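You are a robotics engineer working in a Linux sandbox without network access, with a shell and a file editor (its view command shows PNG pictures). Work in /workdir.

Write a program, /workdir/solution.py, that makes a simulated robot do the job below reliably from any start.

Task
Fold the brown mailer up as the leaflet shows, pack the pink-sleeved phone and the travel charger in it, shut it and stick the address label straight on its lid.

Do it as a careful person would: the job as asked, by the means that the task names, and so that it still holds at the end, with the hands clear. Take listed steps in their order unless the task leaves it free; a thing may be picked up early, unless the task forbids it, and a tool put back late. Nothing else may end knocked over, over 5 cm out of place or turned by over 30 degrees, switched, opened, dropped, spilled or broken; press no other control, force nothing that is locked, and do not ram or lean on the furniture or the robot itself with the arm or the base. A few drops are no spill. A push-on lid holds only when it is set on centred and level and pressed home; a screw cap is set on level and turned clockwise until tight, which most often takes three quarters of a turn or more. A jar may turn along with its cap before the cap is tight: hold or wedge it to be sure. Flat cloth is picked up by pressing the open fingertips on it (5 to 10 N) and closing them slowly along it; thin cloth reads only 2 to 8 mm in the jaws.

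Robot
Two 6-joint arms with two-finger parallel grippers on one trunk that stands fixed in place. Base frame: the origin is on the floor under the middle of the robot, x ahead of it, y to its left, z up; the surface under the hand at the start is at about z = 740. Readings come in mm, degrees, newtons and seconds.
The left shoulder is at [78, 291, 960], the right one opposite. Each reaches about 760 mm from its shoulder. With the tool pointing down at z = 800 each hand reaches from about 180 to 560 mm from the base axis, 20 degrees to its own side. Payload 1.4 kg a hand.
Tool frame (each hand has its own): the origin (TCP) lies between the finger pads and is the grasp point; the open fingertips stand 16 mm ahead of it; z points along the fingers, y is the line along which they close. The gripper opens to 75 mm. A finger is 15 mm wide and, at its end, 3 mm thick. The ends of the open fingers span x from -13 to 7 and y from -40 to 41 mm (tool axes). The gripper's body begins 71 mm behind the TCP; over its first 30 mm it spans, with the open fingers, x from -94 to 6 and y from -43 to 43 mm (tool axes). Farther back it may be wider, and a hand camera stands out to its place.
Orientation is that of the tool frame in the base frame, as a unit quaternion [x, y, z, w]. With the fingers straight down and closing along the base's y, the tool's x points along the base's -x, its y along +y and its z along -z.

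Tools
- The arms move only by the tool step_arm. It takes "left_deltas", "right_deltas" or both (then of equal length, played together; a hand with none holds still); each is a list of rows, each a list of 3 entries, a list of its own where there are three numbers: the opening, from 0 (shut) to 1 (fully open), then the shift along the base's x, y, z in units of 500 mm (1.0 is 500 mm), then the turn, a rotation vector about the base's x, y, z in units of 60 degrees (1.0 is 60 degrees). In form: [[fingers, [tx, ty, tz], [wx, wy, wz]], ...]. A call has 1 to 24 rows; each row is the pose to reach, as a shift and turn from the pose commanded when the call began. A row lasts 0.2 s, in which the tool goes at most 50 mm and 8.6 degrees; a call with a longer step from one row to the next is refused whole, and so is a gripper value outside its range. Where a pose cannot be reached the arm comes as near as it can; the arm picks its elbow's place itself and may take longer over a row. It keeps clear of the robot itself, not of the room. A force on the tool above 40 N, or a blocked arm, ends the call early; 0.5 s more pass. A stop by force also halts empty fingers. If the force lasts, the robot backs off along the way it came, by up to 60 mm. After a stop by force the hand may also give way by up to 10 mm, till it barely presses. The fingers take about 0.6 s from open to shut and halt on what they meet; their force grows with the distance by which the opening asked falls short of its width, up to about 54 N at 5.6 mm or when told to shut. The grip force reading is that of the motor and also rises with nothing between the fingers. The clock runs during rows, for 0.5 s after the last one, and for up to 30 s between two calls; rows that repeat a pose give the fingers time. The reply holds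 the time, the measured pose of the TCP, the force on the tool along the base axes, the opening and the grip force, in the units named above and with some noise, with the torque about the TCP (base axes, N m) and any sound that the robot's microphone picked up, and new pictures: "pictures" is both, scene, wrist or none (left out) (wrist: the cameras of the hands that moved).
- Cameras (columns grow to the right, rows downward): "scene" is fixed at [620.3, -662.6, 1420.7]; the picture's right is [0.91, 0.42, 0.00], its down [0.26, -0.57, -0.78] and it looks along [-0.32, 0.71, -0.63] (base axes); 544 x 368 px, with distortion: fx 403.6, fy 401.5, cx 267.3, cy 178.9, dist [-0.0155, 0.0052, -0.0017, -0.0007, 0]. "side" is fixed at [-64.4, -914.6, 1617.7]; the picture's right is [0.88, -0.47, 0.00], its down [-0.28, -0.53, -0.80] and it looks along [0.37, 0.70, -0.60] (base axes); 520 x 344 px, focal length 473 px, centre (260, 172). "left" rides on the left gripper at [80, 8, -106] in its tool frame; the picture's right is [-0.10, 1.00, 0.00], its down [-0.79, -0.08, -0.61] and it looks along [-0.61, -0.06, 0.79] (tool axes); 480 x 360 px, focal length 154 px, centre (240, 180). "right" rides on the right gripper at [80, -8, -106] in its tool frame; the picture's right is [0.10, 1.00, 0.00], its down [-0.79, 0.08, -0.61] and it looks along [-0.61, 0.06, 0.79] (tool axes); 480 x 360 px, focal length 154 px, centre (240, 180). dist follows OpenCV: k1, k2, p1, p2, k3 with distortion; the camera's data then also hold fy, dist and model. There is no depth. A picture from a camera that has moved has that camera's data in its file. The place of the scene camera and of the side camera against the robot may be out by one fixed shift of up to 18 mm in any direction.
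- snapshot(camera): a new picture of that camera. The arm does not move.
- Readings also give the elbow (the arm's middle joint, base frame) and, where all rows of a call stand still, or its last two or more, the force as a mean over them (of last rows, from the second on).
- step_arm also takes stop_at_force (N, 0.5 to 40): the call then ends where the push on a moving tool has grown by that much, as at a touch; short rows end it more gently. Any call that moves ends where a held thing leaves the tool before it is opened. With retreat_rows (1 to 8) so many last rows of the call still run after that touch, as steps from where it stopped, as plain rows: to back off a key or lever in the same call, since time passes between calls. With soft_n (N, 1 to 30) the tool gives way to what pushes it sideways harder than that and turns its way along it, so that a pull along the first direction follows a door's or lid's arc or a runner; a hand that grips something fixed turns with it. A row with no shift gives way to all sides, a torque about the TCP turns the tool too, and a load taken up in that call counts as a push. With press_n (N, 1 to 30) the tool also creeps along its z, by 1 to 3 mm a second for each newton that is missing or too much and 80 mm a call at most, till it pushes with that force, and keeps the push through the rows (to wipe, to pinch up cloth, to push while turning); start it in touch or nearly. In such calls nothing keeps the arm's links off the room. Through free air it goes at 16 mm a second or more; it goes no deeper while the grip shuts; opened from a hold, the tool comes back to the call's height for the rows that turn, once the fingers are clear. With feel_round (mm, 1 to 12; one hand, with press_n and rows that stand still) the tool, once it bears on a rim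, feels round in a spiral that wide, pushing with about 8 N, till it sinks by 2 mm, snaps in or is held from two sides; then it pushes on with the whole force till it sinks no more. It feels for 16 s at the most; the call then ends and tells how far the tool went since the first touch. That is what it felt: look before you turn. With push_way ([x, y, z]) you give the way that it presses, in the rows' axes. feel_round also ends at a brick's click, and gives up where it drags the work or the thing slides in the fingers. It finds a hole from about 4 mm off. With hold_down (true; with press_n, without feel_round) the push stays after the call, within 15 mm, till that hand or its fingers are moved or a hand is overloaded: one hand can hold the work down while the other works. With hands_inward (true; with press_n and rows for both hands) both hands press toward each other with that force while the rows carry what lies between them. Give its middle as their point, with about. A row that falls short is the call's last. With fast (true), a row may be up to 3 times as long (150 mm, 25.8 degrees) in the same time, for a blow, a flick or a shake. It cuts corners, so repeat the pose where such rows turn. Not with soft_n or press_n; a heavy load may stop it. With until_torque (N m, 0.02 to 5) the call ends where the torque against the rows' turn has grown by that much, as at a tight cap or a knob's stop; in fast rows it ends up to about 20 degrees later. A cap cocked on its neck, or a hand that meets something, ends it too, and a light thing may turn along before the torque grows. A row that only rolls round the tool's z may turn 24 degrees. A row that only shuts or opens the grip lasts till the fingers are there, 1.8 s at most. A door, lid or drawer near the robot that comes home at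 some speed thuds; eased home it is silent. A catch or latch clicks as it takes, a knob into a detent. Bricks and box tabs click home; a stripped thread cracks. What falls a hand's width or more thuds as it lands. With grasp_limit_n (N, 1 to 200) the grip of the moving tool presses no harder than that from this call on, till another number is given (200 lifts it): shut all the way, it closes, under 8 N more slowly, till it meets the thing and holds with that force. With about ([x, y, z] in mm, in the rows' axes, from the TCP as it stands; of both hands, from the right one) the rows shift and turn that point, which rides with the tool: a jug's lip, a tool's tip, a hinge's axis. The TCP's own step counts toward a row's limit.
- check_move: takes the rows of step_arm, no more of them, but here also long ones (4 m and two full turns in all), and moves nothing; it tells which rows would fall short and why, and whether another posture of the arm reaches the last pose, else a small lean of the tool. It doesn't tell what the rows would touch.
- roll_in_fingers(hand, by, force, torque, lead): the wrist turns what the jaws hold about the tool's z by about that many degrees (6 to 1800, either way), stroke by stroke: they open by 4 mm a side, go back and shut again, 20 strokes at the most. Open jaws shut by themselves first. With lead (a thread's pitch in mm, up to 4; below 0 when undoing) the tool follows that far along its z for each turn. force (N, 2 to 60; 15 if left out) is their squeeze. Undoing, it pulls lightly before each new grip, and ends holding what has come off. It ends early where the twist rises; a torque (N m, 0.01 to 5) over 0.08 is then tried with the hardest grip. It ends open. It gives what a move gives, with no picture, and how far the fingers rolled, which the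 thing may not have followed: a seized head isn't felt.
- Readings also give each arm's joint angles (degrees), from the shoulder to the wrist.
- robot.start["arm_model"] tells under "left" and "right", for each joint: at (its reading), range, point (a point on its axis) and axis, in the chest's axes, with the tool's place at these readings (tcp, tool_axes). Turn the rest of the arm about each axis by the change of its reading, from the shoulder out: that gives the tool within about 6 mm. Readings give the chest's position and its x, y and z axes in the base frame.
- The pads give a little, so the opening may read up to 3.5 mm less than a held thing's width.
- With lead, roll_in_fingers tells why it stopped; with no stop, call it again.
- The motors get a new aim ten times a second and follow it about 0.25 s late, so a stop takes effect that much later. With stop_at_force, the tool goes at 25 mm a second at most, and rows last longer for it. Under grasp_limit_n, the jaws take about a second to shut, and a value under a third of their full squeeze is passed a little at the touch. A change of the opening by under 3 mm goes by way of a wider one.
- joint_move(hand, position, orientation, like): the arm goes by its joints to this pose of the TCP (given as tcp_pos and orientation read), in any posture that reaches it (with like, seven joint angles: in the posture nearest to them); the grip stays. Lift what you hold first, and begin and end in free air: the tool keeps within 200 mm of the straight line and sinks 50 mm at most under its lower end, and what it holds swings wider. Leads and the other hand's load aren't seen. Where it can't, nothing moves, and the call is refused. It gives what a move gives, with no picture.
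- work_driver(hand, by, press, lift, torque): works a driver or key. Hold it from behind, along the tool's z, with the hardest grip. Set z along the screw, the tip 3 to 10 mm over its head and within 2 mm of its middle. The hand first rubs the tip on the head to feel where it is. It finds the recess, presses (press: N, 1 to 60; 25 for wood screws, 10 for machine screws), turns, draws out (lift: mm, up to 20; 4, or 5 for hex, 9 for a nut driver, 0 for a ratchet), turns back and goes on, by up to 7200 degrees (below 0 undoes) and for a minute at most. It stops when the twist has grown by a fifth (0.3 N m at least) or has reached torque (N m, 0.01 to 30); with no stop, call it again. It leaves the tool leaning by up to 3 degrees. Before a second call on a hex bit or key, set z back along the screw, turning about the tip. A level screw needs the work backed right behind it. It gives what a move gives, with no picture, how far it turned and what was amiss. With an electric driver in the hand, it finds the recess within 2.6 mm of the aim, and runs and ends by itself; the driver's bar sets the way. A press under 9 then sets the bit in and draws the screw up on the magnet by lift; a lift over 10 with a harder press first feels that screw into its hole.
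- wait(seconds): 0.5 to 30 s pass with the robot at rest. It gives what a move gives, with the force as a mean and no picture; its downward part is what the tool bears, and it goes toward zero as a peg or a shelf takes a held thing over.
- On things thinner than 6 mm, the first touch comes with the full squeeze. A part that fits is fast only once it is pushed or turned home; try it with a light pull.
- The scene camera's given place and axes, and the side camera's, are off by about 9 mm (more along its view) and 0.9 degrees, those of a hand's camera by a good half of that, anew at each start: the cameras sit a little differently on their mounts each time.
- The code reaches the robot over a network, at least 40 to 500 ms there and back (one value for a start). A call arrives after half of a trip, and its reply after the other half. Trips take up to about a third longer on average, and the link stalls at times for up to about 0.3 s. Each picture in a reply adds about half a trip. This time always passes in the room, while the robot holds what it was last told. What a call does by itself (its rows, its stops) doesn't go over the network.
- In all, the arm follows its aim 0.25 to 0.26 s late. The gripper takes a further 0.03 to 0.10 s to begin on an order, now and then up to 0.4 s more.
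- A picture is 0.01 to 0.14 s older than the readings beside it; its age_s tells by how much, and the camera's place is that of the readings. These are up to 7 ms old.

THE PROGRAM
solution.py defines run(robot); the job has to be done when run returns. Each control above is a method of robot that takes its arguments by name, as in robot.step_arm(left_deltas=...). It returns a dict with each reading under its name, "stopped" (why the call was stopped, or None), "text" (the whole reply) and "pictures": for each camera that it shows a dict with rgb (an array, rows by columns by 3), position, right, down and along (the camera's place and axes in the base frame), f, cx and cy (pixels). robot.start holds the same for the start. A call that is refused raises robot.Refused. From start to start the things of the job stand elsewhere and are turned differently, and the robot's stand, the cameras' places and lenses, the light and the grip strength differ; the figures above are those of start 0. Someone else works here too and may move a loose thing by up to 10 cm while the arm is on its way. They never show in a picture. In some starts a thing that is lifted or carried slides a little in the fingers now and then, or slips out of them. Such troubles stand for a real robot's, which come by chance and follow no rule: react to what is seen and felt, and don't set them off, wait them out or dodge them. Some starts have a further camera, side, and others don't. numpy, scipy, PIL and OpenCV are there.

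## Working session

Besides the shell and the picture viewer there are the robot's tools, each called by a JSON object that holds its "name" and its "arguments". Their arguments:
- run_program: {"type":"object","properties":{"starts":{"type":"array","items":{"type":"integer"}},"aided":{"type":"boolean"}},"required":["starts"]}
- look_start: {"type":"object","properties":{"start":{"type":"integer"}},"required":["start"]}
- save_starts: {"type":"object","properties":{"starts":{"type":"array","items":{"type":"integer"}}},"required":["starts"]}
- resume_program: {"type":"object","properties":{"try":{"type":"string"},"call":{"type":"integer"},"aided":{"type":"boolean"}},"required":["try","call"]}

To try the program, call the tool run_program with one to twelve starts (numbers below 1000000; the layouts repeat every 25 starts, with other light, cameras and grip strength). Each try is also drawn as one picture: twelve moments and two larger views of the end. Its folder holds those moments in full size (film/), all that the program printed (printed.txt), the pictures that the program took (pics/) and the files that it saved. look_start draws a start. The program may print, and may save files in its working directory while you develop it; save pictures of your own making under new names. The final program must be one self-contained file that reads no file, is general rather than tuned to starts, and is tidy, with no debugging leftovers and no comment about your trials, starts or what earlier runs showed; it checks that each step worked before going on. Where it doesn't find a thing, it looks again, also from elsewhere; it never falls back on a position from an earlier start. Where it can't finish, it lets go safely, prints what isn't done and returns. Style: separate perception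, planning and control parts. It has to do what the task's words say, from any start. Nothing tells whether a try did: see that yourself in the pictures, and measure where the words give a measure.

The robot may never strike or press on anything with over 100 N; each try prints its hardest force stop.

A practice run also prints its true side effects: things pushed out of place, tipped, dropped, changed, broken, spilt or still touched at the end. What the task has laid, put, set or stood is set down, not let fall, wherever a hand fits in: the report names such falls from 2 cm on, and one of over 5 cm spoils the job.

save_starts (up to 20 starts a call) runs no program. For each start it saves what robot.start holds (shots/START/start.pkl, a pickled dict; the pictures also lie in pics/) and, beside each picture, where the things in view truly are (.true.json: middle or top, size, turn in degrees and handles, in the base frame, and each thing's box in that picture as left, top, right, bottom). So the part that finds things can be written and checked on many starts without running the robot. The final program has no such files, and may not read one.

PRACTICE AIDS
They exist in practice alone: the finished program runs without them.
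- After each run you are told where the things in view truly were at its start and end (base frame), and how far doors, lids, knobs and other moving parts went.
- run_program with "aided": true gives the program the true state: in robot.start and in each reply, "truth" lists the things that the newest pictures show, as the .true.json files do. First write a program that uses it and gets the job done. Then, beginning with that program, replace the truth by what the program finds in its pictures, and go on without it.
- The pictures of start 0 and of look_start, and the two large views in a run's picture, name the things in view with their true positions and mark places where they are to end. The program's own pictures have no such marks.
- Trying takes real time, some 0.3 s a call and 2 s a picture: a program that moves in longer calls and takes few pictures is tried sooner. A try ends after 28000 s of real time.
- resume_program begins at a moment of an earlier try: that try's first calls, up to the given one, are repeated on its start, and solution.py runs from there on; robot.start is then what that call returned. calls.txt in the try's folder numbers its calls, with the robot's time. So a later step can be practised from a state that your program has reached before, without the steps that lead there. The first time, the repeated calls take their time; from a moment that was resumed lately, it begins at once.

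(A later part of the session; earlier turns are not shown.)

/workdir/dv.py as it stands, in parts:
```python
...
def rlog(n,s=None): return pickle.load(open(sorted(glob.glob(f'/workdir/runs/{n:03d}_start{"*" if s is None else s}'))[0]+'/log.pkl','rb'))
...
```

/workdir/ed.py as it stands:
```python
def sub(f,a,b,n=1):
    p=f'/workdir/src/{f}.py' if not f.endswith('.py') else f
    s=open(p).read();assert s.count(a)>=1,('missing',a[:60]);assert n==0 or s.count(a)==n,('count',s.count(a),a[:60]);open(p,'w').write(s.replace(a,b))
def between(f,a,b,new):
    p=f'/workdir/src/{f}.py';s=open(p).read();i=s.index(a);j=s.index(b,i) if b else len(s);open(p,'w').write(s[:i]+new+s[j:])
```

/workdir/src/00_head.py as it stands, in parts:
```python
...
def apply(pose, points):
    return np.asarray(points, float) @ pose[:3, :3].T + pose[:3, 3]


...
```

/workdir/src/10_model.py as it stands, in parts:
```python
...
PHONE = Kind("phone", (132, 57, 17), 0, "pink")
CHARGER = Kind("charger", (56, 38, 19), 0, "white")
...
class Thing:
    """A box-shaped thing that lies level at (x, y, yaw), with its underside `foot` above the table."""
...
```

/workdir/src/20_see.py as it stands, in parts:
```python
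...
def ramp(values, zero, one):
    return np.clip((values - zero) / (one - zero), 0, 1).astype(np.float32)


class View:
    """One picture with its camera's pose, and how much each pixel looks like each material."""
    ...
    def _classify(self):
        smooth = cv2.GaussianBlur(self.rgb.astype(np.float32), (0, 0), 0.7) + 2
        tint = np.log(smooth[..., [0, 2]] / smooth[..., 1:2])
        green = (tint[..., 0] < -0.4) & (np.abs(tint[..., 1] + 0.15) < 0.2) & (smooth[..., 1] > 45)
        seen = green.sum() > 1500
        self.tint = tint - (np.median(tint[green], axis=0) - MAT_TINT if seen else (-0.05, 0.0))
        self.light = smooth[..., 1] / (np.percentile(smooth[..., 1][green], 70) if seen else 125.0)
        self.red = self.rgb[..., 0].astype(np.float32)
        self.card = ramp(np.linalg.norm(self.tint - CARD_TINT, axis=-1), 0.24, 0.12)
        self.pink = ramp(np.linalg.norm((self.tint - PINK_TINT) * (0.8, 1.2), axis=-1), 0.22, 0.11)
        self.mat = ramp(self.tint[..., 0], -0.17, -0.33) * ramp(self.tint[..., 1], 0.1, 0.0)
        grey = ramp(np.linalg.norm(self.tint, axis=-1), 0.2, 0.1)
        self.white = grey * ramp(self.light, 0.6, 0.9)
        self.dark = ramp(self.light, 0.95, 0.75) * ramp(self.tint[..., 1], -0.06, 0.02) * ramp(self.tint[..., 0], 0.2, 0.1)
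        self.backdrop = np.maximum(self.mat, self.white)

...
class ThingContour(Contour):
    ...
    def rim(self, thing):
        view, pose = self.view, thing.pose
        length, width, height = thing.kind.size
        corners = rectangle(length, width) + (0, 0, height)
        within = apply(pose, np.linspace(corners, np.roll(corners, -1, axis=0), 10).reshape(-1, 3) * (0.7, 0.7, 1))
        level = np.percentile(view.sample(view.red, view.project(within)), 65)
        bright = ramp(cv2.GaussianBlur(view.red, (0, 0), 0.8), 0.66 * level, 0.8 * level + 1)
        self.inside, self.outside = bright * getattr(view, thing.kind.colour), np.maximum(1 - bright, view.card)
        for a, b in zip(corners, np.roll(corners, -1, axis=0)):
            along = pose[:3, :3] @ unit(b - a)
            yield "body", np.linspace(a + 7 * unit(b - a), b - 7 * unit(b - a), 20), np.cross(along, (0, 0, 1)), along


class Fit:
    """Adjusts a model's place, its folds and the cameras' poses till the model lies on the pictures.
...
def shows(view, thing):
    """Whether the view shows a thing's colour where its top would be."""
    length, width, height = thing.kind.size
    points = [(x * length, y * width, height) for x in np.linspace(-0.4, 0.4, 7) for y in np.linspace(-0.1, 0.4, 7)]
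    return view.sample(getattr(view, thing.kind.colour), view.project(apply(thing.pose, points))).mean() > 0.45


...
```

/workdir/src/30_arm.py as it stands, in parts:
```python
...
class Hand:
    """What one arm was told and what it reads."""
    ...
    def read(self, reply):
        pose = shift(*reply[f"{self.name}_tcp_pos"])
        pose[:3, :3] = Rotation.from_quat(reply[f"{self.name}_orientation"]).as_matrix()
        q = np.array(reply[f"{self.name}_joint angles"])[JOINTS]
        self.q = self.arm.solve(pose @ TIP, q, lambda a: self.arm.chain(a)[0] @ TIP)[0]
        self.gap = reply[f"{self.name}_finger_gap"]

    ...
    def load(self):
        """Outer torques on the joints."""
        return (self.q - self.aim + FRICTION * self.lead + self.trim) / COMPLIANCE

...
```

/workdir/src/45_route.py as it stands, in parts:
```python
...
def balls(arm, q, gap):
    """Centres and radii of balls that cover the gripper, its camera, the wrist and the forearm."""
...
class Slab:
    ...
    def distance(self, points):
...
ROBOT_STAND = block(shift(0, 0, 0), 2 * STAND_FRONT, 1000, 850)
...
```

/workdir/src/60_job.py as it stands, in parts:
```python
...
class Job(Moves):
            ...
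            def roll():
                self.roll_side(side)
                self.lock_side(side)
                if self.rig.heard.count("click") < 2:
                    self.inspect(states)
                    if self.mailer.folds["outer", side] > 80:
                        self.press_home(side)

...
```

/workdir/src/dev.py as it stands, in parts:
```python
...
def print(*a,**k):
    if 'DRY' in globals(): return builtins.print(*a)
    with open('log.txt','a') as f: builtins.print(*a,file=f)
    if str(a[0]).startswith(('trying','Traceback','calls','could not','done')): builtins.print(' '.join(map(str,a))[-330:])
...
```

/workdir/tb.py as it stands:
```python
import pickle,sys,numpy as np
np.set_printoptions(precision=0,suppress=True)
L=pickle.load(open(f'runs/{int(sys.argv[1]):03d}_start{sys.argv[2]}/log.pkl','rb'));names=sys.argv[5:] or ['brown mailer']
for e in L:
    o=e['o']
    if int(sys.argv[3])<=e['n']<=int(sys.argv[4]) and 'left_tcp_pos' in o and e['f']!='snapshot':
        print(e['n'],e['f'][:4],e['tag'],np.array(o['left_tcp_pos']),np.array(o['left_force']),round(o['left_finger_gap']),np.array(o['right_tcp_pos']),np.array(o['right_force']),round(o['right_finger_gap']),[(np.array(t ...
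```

View /workdir/v/a.png

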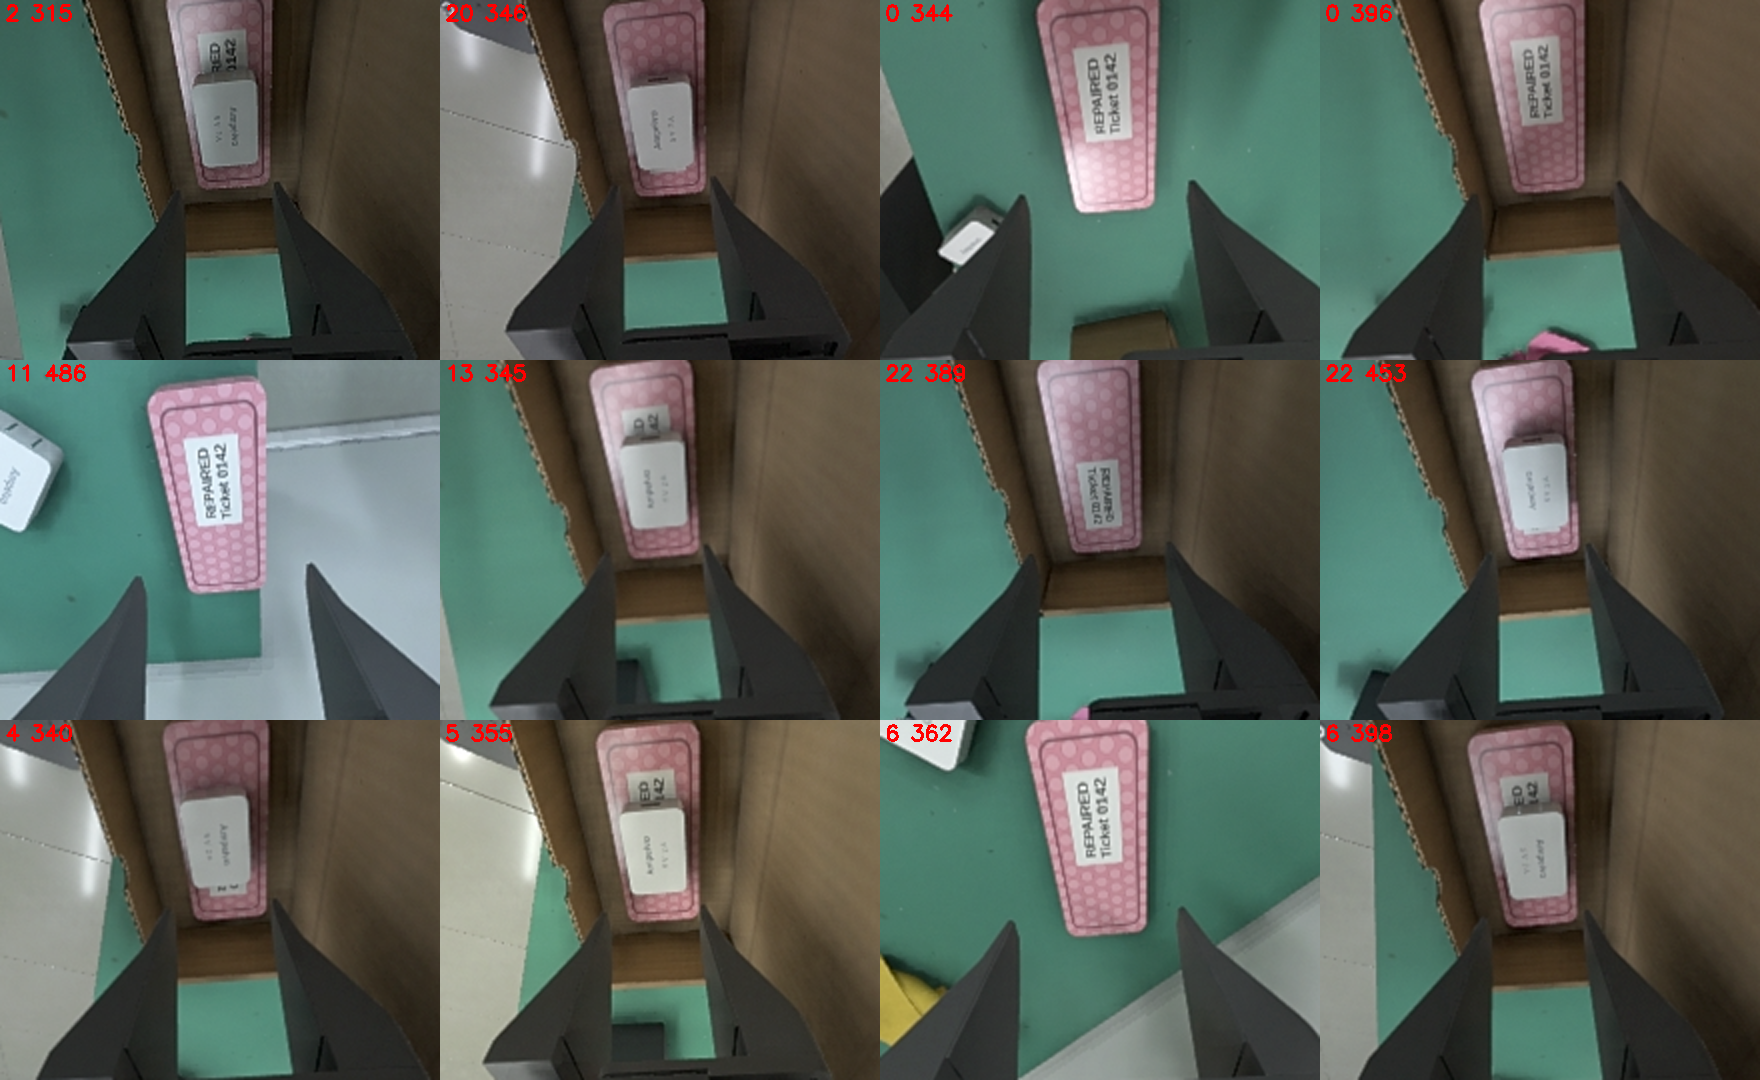

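```bash
cd /workdir && cat > t48.py <<'EOF'
exec(open('dv.py').read())
import sys
H=pickle.load(open('hover.pkl','rb'));rng=np.random.default_rng(0);out={}
for r,s,n,k,c,yaw,p,pose,piv,m in H:
    kind=PHONE if k[0]=='p' else CHARGER
    foot=round(c[2]-740-kind.size[2]/2);foot=0 if foot<2 else 3 if foot<8 else 20
    if kind is PHONE and any(h[:3]==(r,s,n) and h[3][0]=='t' for h in H): continue
    V=View('left',p);V.pose=pose;V.pivot=piv;V.slack=np.array([1.2]*3+[.3]*3)
    f=Fit([V],Thing(kind,np.r_[piv[:2],yaw]+rng.normal(0,1,3)*(3,3,2),foot),(8,8,6),reaches=(10,6,3,3))
    out.setdefault((kind.name,foot),[]).append((r,s,n,f.inliers,round(f.share,2),f.model.place-np.r_[c[:2],yaw],shows(V,f.model)))
for k,v in out.items():
    print(k,len(v),'min inl',sorted(x[3] for x in v)[:6],'share',sorted(x[4] for x in v)[:5],'shows',all(x[6] for x in v))
    if '-v' in sys.argv:
        for x in v: print('   ',*x)
EOF
python3 t48.py
python3 - <<'EOF'
from ed import *
between('20_see','        within = apply(pose, np.linspace(corners','        for a, b in zip(corners, np.roll(corners, -1, axis=0)):','''        red = cv2.GaussianBlur(view.red, (0, 0), 0.8) + 1
        bright = ramp(red / cv2.dilate(red, np.ones((9, 9))), 0.66, 0.8)
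        around = [1 - bright, view.card, view.mat] + [view.pink] * (thing.kind is CHARGER)
        self.inside, self.outside = bright * (view.pale if thing.kind is PHONE else view.white), np.max(around, axis=0)
''')
sub('20_see','''        self.mat = ramp(''','''        self.pale = ramp(self.tint[..., 0], -0.15, -0.03) * ramp(self.tint[..., 1], -0.15, -0.07) * ramp(self.light, 0.45, 0.65)
        self.mat = ramp(''')
EOF
sed -n '/class ThingContour/,/^class Fit/p' src/20_see.py; python3 t48.py
```

```text
('phone', 0) 44 min inl [38, 38, 38, 38, 38, 38] share [0.94, 0.95, 0.95, 0.96, 0.97] shows True
('charger', 0) 32 min inl [71, 72, 73, 75, 76, 76] share [0.89, 0.9, 0.91, 0.95, 0.95] shows True
('phone', 3) 8 min inl [30, 56, 67, 67, 70, 72] share [0.81, 0.91, 0.92, 0.94, 0.95] shows True
('charger', 20) 7 min inl [42, 52, 56, 57, 59, 60] share [0.72, 0.83, 0.87, 0.9, 0.9] shows True
class ThingContour(Contour):
    """The rim of a thing's top face, which is brighter than its sides."""

    def rim(self, thing):
        view, pose = self.view, thing.pose
        length, width, height = thing.kind.size
        corners = rectangle(length, width) + (0, 0, height)
        red = cv2.GaussianBlur(view.red, (0, 0), 0.8) + 1
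        bright = ramp(red / cv2.dilate(red, np.ones((9, 9))), 0.66, 0.8)
        around = [1 - bright, view.card, view.mat] + [view.pink] * (thing.kind is CHARGER)
        self.inside, self.outside = bright * (view.pale if thing.kind is PHONE else view.white), np.max(around, axis=0)
        for a, b in zip(corners, np.roll(corners, -1, axis=0)):
            along = pose[:3, :3] @ unit(b - a)
            yield "body", np.linspace(a + 7 * unit(b - a), b - 7 * unit(b - a), 20), np.cross(along, (0, 0, 1)), along


class Fit:
('phone', 0) 44 min inl [74, 75, 75, 76, 76, 76] share [0.94, 0.95, 0.95, 0.95, 0.96] shows True
('charger', 0) 32 min inl [72, 72, 73, 76, 76, 78] share [0.9, 0.9, 0.91, 0.95, 0.95] shows True
('phone', 3) 8 min inl [62, 69, 70, 72, 77, 77] share [0.96, 0.96, 0.96, 0.98, 0.99] shows True
('charger', 20) 7 min inl [51, 62, 65, 72, 74, 74] share [0.65, 0.78, 0.81, 0.9, 0.93] shows True
```

```bash
cd /workdir && python3 tb.py 76 0 400 405 'travel charger'; cat > t49.py <<'EOF'
exec(open('dv.py').read())
import os
# clearance of the robot's stand (model) in all readings of the runs, smallest first
for d in sorted(glob.glob('runs/07[0-9]_start*')):
    if not os.path.exists(d+'/log.pkl'): continue
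    L=pickle.load(open(d+'/log.pkl','rb'));st=L[0]['o']
    if 'arm_model' not in st: continue
    H=Hand('left',st);res=[]
    for e in L:
        o=e['o']
        if 'left_joint angles' not in o or o['left_tcp_pos'][0]>330 or e['f']=='snapshot': continue
        H.read(o);c,r=balls(H.arm,H.q,o['left_finger_gap']);dd=ROBOT_STAND.distance(c)-r;k=dd.argmin()
        res.append((round(dd[k],1),e['n'],k,c[k].round(),"body" in o['text']))
    res.sort(key=lambda x:x[0]);print(d[5:],[x for x in res if x[4]][:2],[x for x in res if not x[4]][:2])
EOF
python3 t49.py; grep -l "robot's body" runs/*/log.txt runs/*/printed.txt
```

```text
401 step set [215. 244. 837.] [0. 0. 0.] 75 [ 360. -196.  903.] [0. 0. 0.] 30 [(array([215., 243., 749.]), 48.0)]
403 step set [214. 244. 815.] [0. 0. 0.] 75 [ 360. -196.  903.] [ 0. -0.  0.] 30 [(array([215., 243., 749.]), 48.0)]
404 step set [214. 244. 815.] [0. 0. 1.] 75 [ 360. -196.  903.] [ 0. -0.  0.] 30 [(array([215., 243., 749.]), 48.0)]
405 step set [214. 244. 815.] [-0.  0.  1.] 75 [ 358. -196.  900.] [-0.  0. -0.] 30 [(array([215., 243., 749.]), 48.0)]
070_start0 [] [(np.float64(73.6), 33, np.int64(25), array([259., 258., 886.]), False), (np.float64(179.5), 47, np.int64(8), array([304., 400., 982.]), False)]
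070_start11 [] [(np.float64(73.5), 33, np.int64(25), array([259., 280., 886.]), False), (np.float64(198.5), 37, np.int64(0), array([329., 181., 983.]), False)]
070_start12 [] [(np.float64(72.3), 33, np.int64(25), array([258., 220., 886.]), False), (np.float64(181.9), 0, np.int64(8), array([315., 148., 973.]), False)]
070_start7 [] [(np.float64(73.2), 39, np.int64(25), array([259., 279., 885.]), False), (np.float64(167.2), 0, np.int64(0), array([321., 191., 942.]), False)]
071_start4 [] [(np.float64(74.1), 32, np.int64(25), array([260., 221., 886.]), False), (np.float64(184.7), 0, np.int64(0), array([324., 183., 967.]), False)]
071_start7 [] [(np.float64(31.6), 125, np.int64(7), array([223., 178., 842.]), False), (np.float64(32.1), 122, np.int64(7), array([223., 176., 842.]), False)]
072_start12 [] [(np.float64(48.4), 116, np.int64(25), array([240., 117., 865.]), False), (np.float64(51.8), 112, np.int64(25), array([241., 117., 872.]), False)]
072_start3 [] [(np.float64(54.5), 64, np.int64(25), array([245.,  82., 870.]), False), (np.float64(56.0), 65, np.int64(25), array([247.,  83., 868.]), False)]
072_start7 [] [(np.float64(44.3), 92, np.int64(25), array([236., 110., 860.]), False), (np.float64(55.5), 105, np.int64(25), array([248., 173., 859.]), False)]
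073_start11 [] [(np.float64(58.3), 209, np.int64(20), array([257., 236., 866.]), False), (np.float64(72.6), 34, np.int64(25), array([258., 280., 885.]), False)]
073_start2 [] [(np.float64(16.1), 371, np.int64(16), array([209., -18., 874.]), False), (np.float64(16.1), 372, np.int64(16), array([209., -18., 874.]), False)]
073_start20 [] [(np.float64(2.6), 410, np.int64(16), array([197., -13., 866.]), False), (np.float64(2.7), 408, np.int64(16), array([197., -14., 866.]), False)]
073_start5 [] [(np.float64(73.6), 34, np.int64(25), array([259., 280., 886.]), False), (np.float64(93.4), 222, np.int64(20), array([292., 197., 869.]), False)]
074_start5 [] []
075_start11 [] [(np.float64(104.9), 264, np.int64(20), array([300., 164., 885.]), False), (np.float64(105.7), 263, np.int64(20), array([301., 164., 885.]), False)]
076_start0 [(np.float64(-6.7), 436, np.int64(10), array([181., 280., 843.]), True), (np.float64(-6.4), 466, np.int64(10), array([182., 279., 841.]), True)] [(np.float64(-6.8), 437, np.int64(10), array([181., 280., 843.]), False), (np.float64(-6.8), 438, np.int64(10), array([181., 280., 843.]), False)]
076_start1 [] [(np.float64(73.5), 38, np.int64(25), array([259., 220., 885.]), False), (np.float64(89.4), 198, np.int64(20), array([289., 136., 863.]), False)]
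076_start11 [] [(np.float64(60.0), 212, np.int64(20), array([258., 233., 866.]), False), (np.float64(74.1), 34, np.int64(25), array([260., 280., 886.]), False)]
076_start13 [] [(np.float64(15.8), 399, np.int64(16), array([212., -19., 867.]), False), (np.float64(16.0), 401, np.int64(16), array([212., -19., 867.]), False)]
076_start22 [] [(np.float64(37.9), 379, np.int64(25), array([227., 390., 871.]), False), (np.float64(48.2), 92, np.int64(25), array([240.,   0., 861.]), False)]
076_start4 [] [(np.float64(11.5), 398, np.int64(16), array([207., -13., 867.]), False), (np.float64(11.6), 394, np.int64(16), array([207., -13., 867.]), False)]
076_start5 [] [(np.float64(18.2), 413, np.int64(16), array([205., -29., 881.]), False), (np.float64(18.2), 414, np.int64(16), array([205., -29., 881.]), False)]
076_start6 [] [(np.float64(6.4), 456, np.int64(16), array([201., -15., 867.]), False), (np.float64(6.4), 457, np.int64(16), array([202., -15., 867.]), False)]
runs/076_start0/log.txt
runs/029_start2/printed.txt
runs/052_start2/printed.txt
```

```bash
cd /workdir && sed -n '/== stick/,$p' runs/076_start6/log.txt | cut -c1-250; for s in 4 5 13; do grep -E "wiped|label on" runs/076_start$s/log.txt; done; sed -n '/== fold the side/,/CP 4/p' runs/076_start6/log.txt | cut -c1-250; grep -n "stop" runs/076_start0/log.txt | cut -c1-250
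```

```text
== stick on the label t=1394
   found label [ 447.7 -446.3  -84.9] 80 1.63
   label turns (25, -90, 0) 43.09317933508486
FIT#469 [436.4 31.4 -73. ] in726 sh0.90 fo0.90 d[11.4 0.4 -0. ] lfe=82(90) low=96(90) lwt=90(80) liw=90(99) rfe=85(90) rbe=84(90) row=99(90) rwt=90(80) riw=90(99)
FIT#474 [459.7 42.9 -62. ] in700 sh0.88 fo0.87 d[11.7 0.9 1. ] lfe=83(90) low=96(90) lwt=90(80) liw=90(99) rfe=85(90) rbe=85(90) row=101(90) rwt=90(80) riw=90(99)
   again label [-0.7 -2.  -0.8] 80 1.0 1.0
shut r[420.5 -256.7 86.3] e[0.7 3.2 2.3] F[-0. -0.5 -0.3] g0 | 448,42,741 -63 t0 
laid r[16.8 -23.9 65.1] e[-3.2 -3.9 -2.4] F[0.8 -2.3 2.5] g0 | fw=91
wiped r[23.3 -17. 60.9] e[3.3 17. -0.6] F[0.1 -2.7 -1.6] g0 | tf=87
  #501 step_arm stopped in row 14 (right hand): the force on the tool passed its limit at 40 N (the readings are from after the stop); the commanded pose is now the measured one
could not stick on the label: stopped in row 14 (right hand): the force on the tool passed its limit at 40 N (the readings are from after the stop); the commanded pose is now the measured one
could not stick on the label: the label is nowhere to be seen
Traceback run:2303 experiment:2316 steps:2291 AssertionError()
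calls 531 real 1603
wiped r[23. -19.4 60. ] e[3. 14.6 -1.5] F[0.3 -2.6 -1. ] g0 | 393,22,741 -87 t0 tf=88 lid=91
wiped r[ 2. -18. 60.5] e[4. 16. -1.] F[-0. -2.6 -1.6] g0 | bw=91
wiped r[45.2 -18.8 60. ] e[3.2 15.2 -1.5] F[0.1 -2.5 -1.1] g0 | 393,22,741 -88 t0 
   label on lid [18.5  1.9  1.7] 160 1.0
wiped r[22.9 -19.6 60.4] e[2.9 14.4 -1.1] F[-0. -1.8 -2.4] g0 | lid=92 tf=87
wiped r[ 1.2 -19.1 60.4] e[3.2 14.9 -1.1] F[-0. -2.2 -2. ] g0 | fw=89 bw=91
wiped r[45.6 -20.3 60.7] e[3.6 13.7 -0.8] F[-0. -2.2 -2.4] g0 | 
   label on lid [20.3  0.9  1.4] 149 0.93125
wiped r[23.5 -19.4 60.6] e[3.5 14.6 -0.9] F[-0. -2.3 -2. ] g0 | 
wiped r[ 2.2 -18.3 60.7] e[4.2 15.7 -0.8] F[-0. -2.6 -1.9] g0 | bw=91 lid=91 tf=88 fw=89
wiped r[45. -20.8 59.9] e[3. 13.2 -1.6] F[0.1 -2.3 -1.4] g0 | 
   label on lid [26.2  2.8  0.7] 149 0.93125
wiped r[29.8 -16.3 60.3] e[3.7 14.9 -1.2] F[0.1 -2.8 -1.3] g0 | 
wiped r[ 7.6 -14.8 60.8] e[3.4 16.4 -0.7] F[0.1 -2.8 -1.6] g0 | 
wiped r[51.8 -17.6 60.3] e[3.6 13.6 -1.2] F[-0. -2.2 -2.3] g0 | 
== fold the side walls t=827
edge l[-198.5 -9.3 3.1] e[-1.2 -5.7 0.6] F[4.3 0.6 -3.5] g44 | 382,-10,741 -92 t0 lbe=91 bw=85
lifted l[-155.5 -8.9 87.5] e[6.3 -4.7 -2.4] F[2. -0.1 -0.5] g44 | liw=11 lwt=12 low=38
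up l[-142.3 -7.7 86.7] e[4.6 -2.2 0.4] F[-0.2 -0.3 0.9] g74 | liw=6 lwt=7 low=80 lfe=88
over l[-106.8 -15.9 82.9] e[-2.5 0.4 -3.1] F[1.3 -0.5 0.4] g74 | liw=13 lwt=23 low=91 lfe=93 lbe=94
level l[-82.1 -16.3 40.9] e[-1.9 0.8 0.6] F[1.7 0.8 -3.1] g74 | lwt=84
near l[-88.1 -18.9 23.9] e[1.1 6.3 6. ] F[0.7 -0.3 -2.2] g29 | liw=59 lwt=95 low=89 lfe=89 lbe=90
SPOILT
FIT#298 [394. -9.4 -91.2] in546 sh0.91 fo0.75 d[12. 0.6 0.8] fw=78(85) lfe=80(87) low=52(51) lwt=48(53) liw=38(31) rlw=0(-6)
FIT#300 [394.4 -9.4 -91.3] in551 sh0.92 fo0.76 d[12.4 0.6 0.7] fw=78(85) lfe=80(87) lwt=48(53) liw=38(31) rlw=0(-6)
again l[-75.4 -16.4 54.6] e[2.2 1.8 1.2] F[0.9 -0.1 0.1] g67 | 382,-9,741 -92 t0 liw=33 lwt=58 low=84
near l[-90.3 -20.1 22.8] e[-1.2 5.1 4.9] F[0.9 -0.3 -1.7] g27 | liw=64 lwt=93 low=90
  #307 step_arm stopped in row 2 (left hand): the held thing left the tool; the commanded pose is now the measured one
squeezed l[-96.1 -19.1 22.9] e[-1.3 -1.1 -1.1] F[-0.3 -0.2 1.2] g9 | 383,-10,742 -92 t0 liw=112 lwt=68 TAB u91.89 z3.11
eased l[-94.7 -18.9 3.6] e[0.1 -0.9 -0.4] F[-0.3 -0.2 0.7] g12 | 383,-10,741 -92 t0 liw=105 lwt=74 TAB u90.65 z2.55
open l[-99.2 -19.2 3.8] e[-4.4 -1.2 -0.2] F[0.4 -0. 0.1] g22 |  TAB u90.74 z2.51
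squeezed l[-95.7 -16.5 25.3] e[-0.9 1.5 1.3] F[0.1 0.1 -0.5] g9 | 383,-10,742 -92 t0  TAB u91.96 z2.43
  #313 step_arm heard: click, click
eased l[-96.6 -19. 4.6] e[-1.8 -1. 0.6] F[0. 0.4 -0.4] g11 | 383,-10,741 -92 t0 liw=99 lwt=80 TAB u90.68 z1.85
open l[-96.1 -19.5 4.1] e[-1.3 -1.5 0.1] F[0. 0.4 -0.3] g22 |  TAB u90.68 z1.85
FIT#322 [395.3 -10.8 -91.2] in547 sh0.90 fo0.77 d[12.3 -0.8 0.8] fw=78(85) lfe=76(90) lwt=90(80) liw=90(99) rlw=0(-6)
edge r[205.1 -7.8 3.4] e[7.8 -4.2 0.9] F[-5.8 0.8 -5.4] g45 | 384,-10,741 -92 t0 
lifted r[153.8 -6.8 88. ] e[-8.1 -2.6 -1.8] F[-1.8 -0.3 0.1] g45 | row=38 rwt=12 riw=11
up r[142.9 -7.2 85.7] e[-4. -1.7 -0.6] F[0.2 -0.3 1.2] g75 | row=79 rwt=7 riw=6
over r[105.4 -16.6 83.2] e[1.1 -0.3 -2.8] F[-0.5 -0.7 1.6] g75 | rfe=90 row=90 rwt=22 riw=13
level r[78.6 -16.5 40. ] e[-1.5 0.6 -0.3] F[0.7 -0.3 0. ] g75 | rwt=85 riw=12
near r[88.3 -19. 24.4] e[-0.8 6.2 6.5] F[-0.9 -0.3 -3. ] g24 | rfe=92 rbe=92 rwt=94 riw=66
  #341 step_arm stopped in row 2 (right hand): the held thing left the tool; the commanded pose is now the measured one
squeezed r[95.5 -18.6 23.9] e[0.7 -0.6 -0.1] F[0.1 0. 0.2] g8 | 384,-10,742 -92 t0 rfe=90 rbe=90 rwt=68 riw=112 TAB u91.87 z3.07
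  #343 step_arm heard: click, click
eased r[95.3 -19.1 4. ] e[0.5 -1.1 0. ] F[0.1 0.3 -0.2] g12 | 384,-10,741 -92 t0 rwt=80 riw=99 TAB u90.68 z1.84
open r[98.4 -19.3 3.8] e[3.6 -1.3 -0.2] F[-0.2 0.1 -0. ] g21 |  TAB u90.68 z1.84
FIT#352 [396.3 -9.1 -91.2] in564 sh0.89 fo0.77 d[12.3 0.9 0.8] fw=77(85) lfe=75(90) lwt=90(80) liw=90(99) rlw=0(-6) rwt=90(80) riw=90(99)
CP 4 352
121:  #290 step_arm stopped in row 9 (right hand): the force on the tool passed its limit at 40 N (the readings are from after the stop); the commanded pose is now the measured one
122:trying again: stopped in row 9 (right hand): the force on the tool passed its limit at 40 N (the readings are from after the stop); the commanded pose is now the measured one
128:  #311 step_arm stopped in row 2 (right hand): the held thing left the tool; the commanded pose is now the measured one
```

```bash
cd /workdir && python3 - <<'EOF'
exec(open('dv.py').read())
for r,s,a,b in ((76,6,497,502),(76,0,286,291)):
    for e in rlog(r,s):
        o=e['o']
        if a<=e['n']<=b and 'right_force' in o: print(e['n'],e['tag'],np.array(o['right_tcp_pos']),np.array(o['right_force']),np.array(o['right_wrist_torque'])*10,np.array(o['right_joint angles']),o['t'])
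print(rlog(76,6)[0]['o']['arm_model']['right']['range'])
EOF
sed -n 112,135p runs/076_start0/log.txt | cut -c1-200
```

```text
497 laid [ 349.7 -172.5  907.7] [-0.5  0.  -0.4] [-0.3 -0.2 -0.1] [ 17.2  18.3   0.  100.3  58.7  79.4   7.4] 1215.4
498 laid [484.5  28.4 844.1] [-2.1 -0.7  0.4] [0.  0.1 0.4] [32.8 69.6  0.  27.4 68.3 75.3  4.8] 1218.9
499 laid [444.4   2.7 813.4] [3.  1.5 1.9] [ 0.4 -0.6 -0.1] [33.2 47.9  0.  76.2 37.  76.6  5.3] 1223.1
500 wiped [430.6   0.1 827. ] [-0.5  0.1  0. ] [ 0.3 -0.1  0.1] [33.5 46.3  0.  75.5 41.8 75.4  5.7] 1224.7
501 wiped [482.1  49.2 818.4] [-1.6 -2.5  0.1] [0.1 0.  0.1] [34.9 70.7  0.  31.3 61.5 76.2  7.3] 1228.2
502 wiped [482.6  48.8 818.8] [ 1.3 -0.2 -0.5] [ 0.   0.2 -0.2] [34.8 70.7  0.  31.3 61.5 76.2  7.3] 1229.7
286 edge [ 389.6 -150.9  798. ] [-0.4 -3.2 -0.3] [-0.9 -0.1  0. ] [ 19.9  26.9   0.  115.2  22.6  85.7  21.5] 678.7
287 edge [ 388.6 -122.6  837.6] [-0.3 -1.3 -0.2] [-0.4 -0.1 -0.3] [ 24.9  19.5   0.  116.3  22.8  88.7  25.9] 684.0
288 edge [ 388.3 -120.2  839.8] [ 0.2 -2.2  0.4] [-0.1 -0.1 -0.4] [ 25.3  19.2   0.  116.1  23.   89.   26.3] 685.0
289 lifted [ 392.6 -170.1  804.4] [ 0.   1.2 -0.1] [ 0.4  0.  -0.4] [ 17.3  25.1   0.  116.   23.4  86.3  19. ] 687.9
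290 lifted [ 372.6 -197.5  776.2] [ 0.1 -0.2  0. ] [-0.1  0.2 -0.5] [  3.2  23.3   0.  138.   -7.9  61.    6.2] 690.6
291 lifted [ 372.5 -196.8  776. ] [-1.  -0.7  2.5] [-2.3  0.3 -0.9] [  3.4  23.3   0.  138.   -7.9  61.    6.1] 692.0
[[-148.0, 173.0], [-88.0, 118.0], [0.0, 0.0], [2.0, 175.0], [-88.0, 88.0], [2.0, 178.0], [-118.0, 118.0]]
level l[-79.6 -16.1 40.2] e[0.5 1. -0.2] F[-0.3 -0.5 -1.1] g75 | lwt=83
near l[-87.5 -19.7 25.7] e[1.6 5.5 7.9] F[1. 0.4 -4.3] g26 | low=89 lwt=96 liw=60
squeezed l[-95. -19. 27.2] e[-0.2 -1. 3.2] F[0.1 0.6 -2.1] g8 | 395,39,741 -89 t0 lwt=69 liw=111 TAB u91.94 z2.99
  #270 step_arm heard: click, click
eased l[-94.8 -20.7 3.4] e[0. -2.7 -0.6] F[-0.2 0.3 -0. ] g12 | lwt=82 liw=97 TAB u90.64 z1.58
open l[-98.7 -20.7 3.3] e[-3.9 -2.7 -0.7] F[0.6 0.2 -0.3] g21 |  TAB u90.64 z1.58
FIT#277 [401.5 39.2 -89.6] in473 sh0.84 fo0.67 d[ 6.5 0.2 -0.6] lwt=90(82) liw=90(97)
edge r[206.6 -12.5 3.6] e[9.3 -8.9 1.1] F[-6. 1.3 -5.9] g45 | 
lifted r[154.9 -10.7 86.5] e[-6.9 -6.4 -3.4] F[-1.9 0.2 -0.4] g44 | 395,40,741 -89 t0 row=37 rwt=12 riw=11
  #290 step_arm stopped in row 9 (right hand): the force on the tool passed its limit at 40 N (the readings are from after the stop); the commanded pose is now the measured one
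trying again: stopped in row 9 (right hand): the force on the tool passed its limit at 40 N (the readings are from after the stop); the commanded pose is now the measured one
FIT#302 [399.9 48.2 -90.5] in434 sh0.77 fo0.60 d[ 8.9 0.2 -1.5] lwt=90(82) liw=90(97) row=17(15)
up r[143.6 -7.9 86.8] e[-3.3 -2.4 0.5] F[-0.2 -0.1 0.7] g75 | 391,48,741 -89 t0 row=79 rwt=7 riw=6
over r[106.5 -16.8 84.7] e[2.2 -0.5 -1.4] F[-1.8 -0.1 -1. ] g74 | row=90 rwt=20 riw=13 rfe=90
level r[80.6 -16.6 40.8] e[0.5 0.4 0.5] F[-0.8 0.2 -2.4] g74 | rwt=84 riw=12
near r[87. -20.3 23.2] e[-2.1 4.8 5.4] F[-0.6 -0.2 -1.8] g26 | rwt=97 riw=60
  #311 step_arm stopped in row 2 (right hand): the held thing left the tool; the commanded pose is now the measured one
squeezed r[95.4 -18.2 24.8] e[0.6 -0.2 0.8] F[-0.1 0.1 -0.4] g9 | 392,49,742 -89 t0 rwt=69 riw=111 TAB u91.95 z3.00
eased r[95.4 -17. 4.2] e[0.6 1. 0.2] F[-0. -0.2 0.1] g11 | 392,49,741 -89 t0 rwt=80 riw=100 TAB u90.90 z1.89
open r[98.3 -17.6 4.3] e[3.5 0.4 0.3] F[-0.5 -0.2 -0.4] g22 |  TAB u90.69 z1.89
squeezed r[95.5 -15.1 26.3] e[0.7 2.9 2.3] F[-0.4 0.2 -1.2] g9 | 392,48,742 -89 t0  TAB u91.82 z1.85
  #317 step_arm heard: click, click
eased r[95.9 -19.2 4.2] e[1.1 -1.2 0.2] F[-0.2 0.4 -0.5] g12 | 392,48,741 -89 t0  TAB u90.77 z1.77
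open r[100.8 -19.9 4.1] e[6. -1.9 0.1] F[-1. 0.3 -1. ] g22 |  TAB u90.67 z1.78
```

```bash
cd /workdir && sed -n '/== fold the side/,$p' runs/076_start1/log.txt | cut -c1-200 | head -42
```

```text
== fold the side walls t=767
edge l[-203.2 -8.5 4. ] e[-5.9 -4.9 1.5] F[5.3 0.8 -5.2] g44 | 396,-8,741 -89 t0 lbe=90
lifted l[-154.2 -8.6 88.3] e[7.6 -4.4 -1.5] F[2. 0.1 -0.7] g44 | low=38 lwt=13 liw=12
up l[-144. -6.7 87. ] e[2.9 -1.2 0.8] F[0.9 0.5 -0.1] g75 | low=79 lwt=7 liw=6
over l[-106.5 -17.4 84.2] e[-2.2 -1.1 -1.8] F[1.8 0. -1.2] g75 | low=90 lwt=22 liw=13
level l[-81.4 -16.8 40.4] e[-1.3 0.2 0.1] F[0.9 0.2 -2. ] g75 | lwt=84
near l[-88.1 -19. 22.2] e[1. 6.2 4.4] F[0.5 -0.4 -1.1] g27 | fw=86 lwt=97 liw=60
SPOILT
FIT#262 [406.7 -10.8 -90.3] in436 sh0.78 fo0.63 d[10.7 -2.8 -1.3] fw=79(84) low=50(51) lwt=48(54) liw=38(29) rfe=80(90)
FIT#264 [407.3 -10.5 -90.5] in444 sh0.78 fo0.62 d[11.3 -2.5 -1.5] fw=76(84) lwt=48(54) liw=38(29) rfe=80(90)
again l[-70. -12. 77.8] e[7.6 6.1 24.4] F[ 5.8 3.1 -10.4] g68 | fw=83 lfe=100 lwt=54 liw=30 lbe=105
near l[-86.2 -2.9 61.1] e[2.9 22.2 43.3] F[ 2.7 2.6 -18.5] g27 | lfe=103 lwt=68 liw=36 lbe=109
squeezed l[-96.8 -3. 61.6] e[-2. 15. 37.6] F[ 2.5 3. -17. ] g7 | lfe=91 lwt=70 liw=103 lbe=92 TAB u84.50 z3.26
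eased l[-95.4 -3.6 60.2] e[-0.6 14.4 56.2] F[ 3.5 6.4 -26.9] g12 | 397,-8,741 -89 t0 lfe=98 lwt=68 liw=62 lbe=100
open l[-90.5 -3.7 59.1] e[4.3 14.3 55.1] F[ 3.1 6.4 -26.4] g22 | lfe=95 lwt=64 liw=53 lbe=96
squeezed l[-95.7 -2.5 61.6] e[-0.9 15.5 37.6] F[ 2.5 3.1 -17.1] g7 | lfe=92 lwt=72 liw=100 lbe=92 TAB u82.70 z3.27
eased l[-94.2 -3.4 59.7] e[0.6 14.6 55.7] F[ 3.4 6.4 -26.6] g12 | lfe=100 lwt=65 liw=61 lbe=102
open l[-89.7 -3. 59.1] e[5.1 15. 55.1] F[ 3.1 6.4 -26.3] g23 | lfe=97 lwt=64 liw=55 bw=83 lbe=98
FIT#284 [407.4 -9.6 -90.5] in489 sh0.84 fo0.64 d[10.4 -1.6 -1.5] fw=78(82) low=54(53) lwt=46(54) liw=64(55) rfe=79(89)
FIT#286 [407.7 -9.2 -90.7] in446 sh0.81 fo0.63 d[10.7 -1.2 -1.7] fw=77(82) lwt=46(54) liw=64(55) rfe=79(89) rbe=85(90)
again l[-77.3 -19. 42.5] e[0.4 2.6 0.8] F[1.3 -0.3 -0.9] g58 | lfe=90 low=82 lwt=57 liw=58 lbe=90
near l[-88.1 -21.3 20.2] e[1. 3.9 2.4] F[0.4 -0.5 -0.3] g26 | low=89 lwt=63 liw=97
squeezed l[-96.1 -20.4 20.7] e[-1.3 -2.4 -3.3] F[-0.3 -0.3 2.1] g9 | 397,-8,742 -89 t0 low=90 lwt=67 liw=112 TAB u91.81 z3.18
eased l[-95.2 -19.2 4.2] e[-0.4 -1.2 0.2] F[-0.3 0. 0.3] g12 | 397,-8,741 -89 t0 lwt=69 liw=109 TAB u89.78 z3.06
open l[-93.8 -18.8 3.9] e[1. -0.8 -0.1] F[-0.4 -0.1 0.5] g22 | lwt=67 liw=104 TAB u83.54 z3.98
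squeezed l[-95.6 -15.1 26. ] e[-0.8 2.9 2. ] F[0.2 -0.1 -0.6] g9 | 397,-8,742 -89 t0 liw=113 TAB u91.85 z3.27
eased l[-94.2 -16. 6.4] e[0.6 2. 2.4] F[-0.2 -0.3 -0.3] g12 | 397,-8,741 -89 t0 lwt=69 liw=109 TAB u89.69 z3.10
open l[-94. -15.9 5.5] e[0.8 2.1 1.5] F[-0.4 -0.5 0.4] g22 | lwt=67 liw=105 TAB u83.74 z3.95
FIT#306 [408.2 -9.5 -91. ] in446 sh0.83 fo0.61 d[11.2 -1.5 -2. ] fw=78(83) low=54(52) lwt=46(35) liw=64(63) rfe=79(89) rbe=84(90)
FIT#308 [408.1 -9.2 -91. ] in417 sh0.83 fo0.61 d[11.1 -1.2 -2. ] fw=77(83) lwt=46(35) rfe=79(89) rbe=83(90)
again l[-77.9 -18.8 42.2] e[-0.2 2.9 0.5] F[1.4 -0.4 0.1] g58 | low=81 lwt=41 liw=76
  #314 step_arm stopped in row 12 (left hand): the held thing left the tool; the commanded pose is now the measured one
near l[-87.1 -23.2 16. ] e[2. 2. -1.8] F[0.1 -0.8 1.8] g26 | 395,-8,741 -90 t0 fw=85 low=89 liw=120 bw=85
squeezed l[-95.5 -21.8 19. ] e[-0.7 -3.8 -5. ] F[-0.6 -0.5 3. ] g8 | 396,-8,742 -90 t0 lwt=57 liw=122 TAB u91.84 z4.22
eased l[-93.9 -19.1 4.2] e[0.9 -1.1 0.2] F[-0.5 0. 0.4] g12 | 396,-8,741 -90 t0 liw=120 TAB u88.71 z4.43
open l[-96.6 -19.2 4.4] e[-1.8 -1.2 0.4] F[0.1 0.1 -0.1] g22 | lwt=55 TAB u86.53 z4.73
squeezed l[-94.8 -16.1 25.7] e[-0. 1.9 1.7] F[-0. 0. -0.4] g8 | lwt=57 liw=122 TAB u91.85 z4.24
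eased l[-93.4 -15.4 5.6] e[1.4 2.6 1.6] F[-0.2 -0.3 -0.1] g12 | liw=120 TAB u89.02 z4.40
open l[-91.6 -15.8 4.3] e[3.2 2.2 0.3] F[-0.7 -0.4 0.9] g22 | lwt=54 liw=116 TAB u82.00 z5.72
FIT#331 [407.4 -9.2 -91.8] in397 sh0.76 fo0.57 d[11.4 -1.2 -1.8] fw=78(84) low=57(52) lwt=48(24) liw=38(72) rfe=79(89) rbe=83(89)
FIT#333 [407.8 -9.6 -91.9] in393 sh0.74 fo0.57 d[11.8 -1.6 -1.9] fw=78(84) lwt=48(24) liw=38(72) rfe=79(89) rbe=82(89)
could not fold the side walls: the card did not stay folded in 4 tries
```

```bash
cd /workdir && python3 - <<'EOF'
exec(open('dv.py').read())
for r,s in ((76,4),(76,5),(76,13)):
    T={}
    for e in rlog(r,s):
        for t in e['o'].get('truth') or []: T[t['name']]=t
    print([t for k,t in T.items() if 'label' in k and 'feeder' not in k], T['brown mailer']['centre'],T['brown mailer']['yaw'])
print([k for k in T if 'mailer' not in k])
EOF
ls runs/076_start4; cat dry.py | head -60
```

```text
[{'name': 'address label', 'centre': [397.0, 5.0, 799.0], 'size': [60.0, 80.0, 0.0], 'yaw': -86.0, 'tilt': 2, 'foot_top_z': [797.0, 801.0], 'n': 440}] [393.0, 22.0, 741.0] -88.0
[{'name': 'address label', 'centre': [481.0, 24.0, 799.0], 'size': [60.0, 80.0, 0.0], 'yaw': -61.0, 'tilt': 2, 'foot_top_z': [797.0, 801.0], 'n': 464}] [471.0, 41.0, 741.0] -62.0
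[{'name': 'address label', 'centre': [476.0, 18.0, 799.0], 'size': [60.0, 80.0, 0.0], 'yaw': -64.0, 'tilt': 2, 'foot_top_z': [797.0, 801.0], 'n': 468}] [463.0, 38.0, 741.0] -64.0
['pink-sleeved phone', 'travel charger', 'address label', 'label feeder', 'pink polishing cloth', 'yellow screen cloth']
calls.txt
cp_0.pkl
cp_1.pkl
cp_2.pkl
cp_3.pkl
cp_4.pkl
cp_5.pkl
cp_6.pkl
cp_7.pkl
cp_8.pkl
film
film.png
log.pkl
log.txt
pics
printed.txt
solution.py
# dry.py: kinematic dry run of solution.py's experiment (no robot); prints joint margins (-v all) and clearances (-cN: below N mm)
import sys,numpy as np
sys.modules['sol']=type(sys)('sol')
G=sys.modules['sol'].__dict__;exec(compile(open('/workdir/solution.py').read(),'solution.py','exec'),G)
globals().update({k:v for k,v in G.items() if not k.startswith('__')})
LV=np.array([(0,-7,4,3),(20,-28,4,5.5),(45,-50,4,11),(55,-70,5,22),(62,-100,6,24),(75,-100,6,24)],float)
def _finger():
    P=[]
    for z in np.r_[np.arange(0,55,3.),55,58,62,68,75]:
        x0,x1,t=[np.interp(z,LV[:,0],LV[:,k]) for k in (1,2,3)]
        P+=[(x,y,-z) for x in np.linspace(x0,x1,int((x1-x0)/6)+2) for y in (0,t)]
    return np.array(P)
FP=_finger();_g=lambda *r:np.stack(np.meshgrid(*r),-1).reshape(-1,3)
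BODY=_g(np.linspace(-100,3,16),np.linspace(-43,43,12),[-84,-100,-116.]);CAM=np.vstack([_g(*[[-12,0,12.]]*3)+(83,0,-135),_g(np.arange(-20,80,8.),[0],[-135])])
def tube(a,b,r):
    w=unit(b-a);e=unit(np.cross(w,(.3,.5,.8)));f=np.cross(w,e);t=np.arange(0,360,20)
    return np.vstack([a+s*(b-a)+k*r*(np.outer(cosd(t),e)+np.outer(sind(t),f)) for s in np.linspace(0,1,int(np.linalg.norm(b-a)/12)+2) for k in ((1,.5) if s in(0,1) else (1,))])
def cloud(arm,q,gap):
    T=arm.tip(q);p,P,A=arm.chain(q);P=apply(T@inv(p@TIP),P)
    F=np.vstack([(FP+(0,gap/2,0))*(1,s,1) for s in(-1,1)]);hub=apply(T,(-48.5,0,-184))
    return dict(tip=apply(T,F[F[:,2]>-8]),fin=apply(T,F[(F[:,2]<=-8)&(F[:,2]>-50)]),car=apply(T,F[F[:,2]<=-50]),body=apply(T,BODY),cam=apply(T,CAM),
      j6=tube(apply(T,(-48.5,0,-100)),apply(T,(-48.5,0,-200)),31),j5=tube(hub,hub+95*unit(P[4]-hub),29),arm=np.vstack([tube(P[4],P[3],33),tube(P[3],P[2],33)]))
HULL={n:cv2.convexHull(p.outline[:,:2].astype(np.float32))[:,0].astype(float) for n,p in PANELS.items()}
def dist(P,name,frame,far=40):
    L=apply(inv(frame),P);L=L[np.abs(L[:,2])<far]
    if not len(L): return far
    h=HULL[name];e=np.roll(h,-1,0)-h;w=L[:,None,:2]-h
    d=np.linalg.norm(w-np.clip((w*e).sum(-1)/(e*e).sum(-1),0,1)[...,None]*e,axis=-1).min(1)
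    d[(e[:,0]*w[...,1]-e[:,1]*w[...,0]>=0).all(1)]=0
    return np.hypot(d,np.maximum(np.abs(L[:,2])-1.5,0)).min()
nm=lambda n:n if isinstance(n,str) else n[0]+'LR'[n[1]>0]
def clearance(C,mailer,show,ignore=()):
    out={}
    for n,f in mailer.frames().items():
        if nm(n) in ignore or n in ignore or n[0] in ignore: continue
        for k,P in C.items():
            if k=='tip' or (k=='fin' and abs(f[2,2])>.99 and f[2,3]<745): continue
            d=dist(P,n,f)
            if d<show: out[k+'/'+nm(n)]=d
    for k,P in C.items():
        if k not in('tip','fin') and P[:,2].min()-TABLE_Z<show: out[k+'/table']=P[:,2].min()-TABLE_Z
    return out
class Fake:
    truth={};n=0;log=[{}];tag='';all=False
    def angles(s): return ''
    def snapshot(s,**k): pass
    def wait(s,**k): pass
    def box(s): return job.mailer.place.copy()
SHOW=([float(a[2:]) for a in sys.argv if a.startswith('-c')]+[0])[0]
def fr_width(): return sys._getframe(2).f_locals['thing'].kind.size[1]
def dmove(self,paths,**o):
    import traceback;from scipy.spatial import cKDTree
    fr=traceback.extract_stack()[-2];where=f'{fr.name}:{fr.lineno}'
    for name,s in paths.items():
        H=self[name];rows,end=H.rows([s] if isinstance(s,Stop) else s)
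        A=np.array([a for a,_ in rows]);m=np.minimum(A-H.arm.limits[0],H.arm.limits[1]-A).min(0)
        step=np.abs(np.diff(np.vstack([H.aim,A]),axis=0)).max()
        if m.min()<4 or step>20 or '-v' in sys.argv: print('   ',where,name,len(rows),'q',A[-1],'margin',m.min().round(1),m.argmin(),'step',step.round())
        if SHOW:
            O=self[HANDS[1-HANDS.index(name)]];T=cKDTree(np.vstack(list(cloud(O.arm,O.arm.solve(O.goal,O.plan)[0],O.opening).values())));res={}
```

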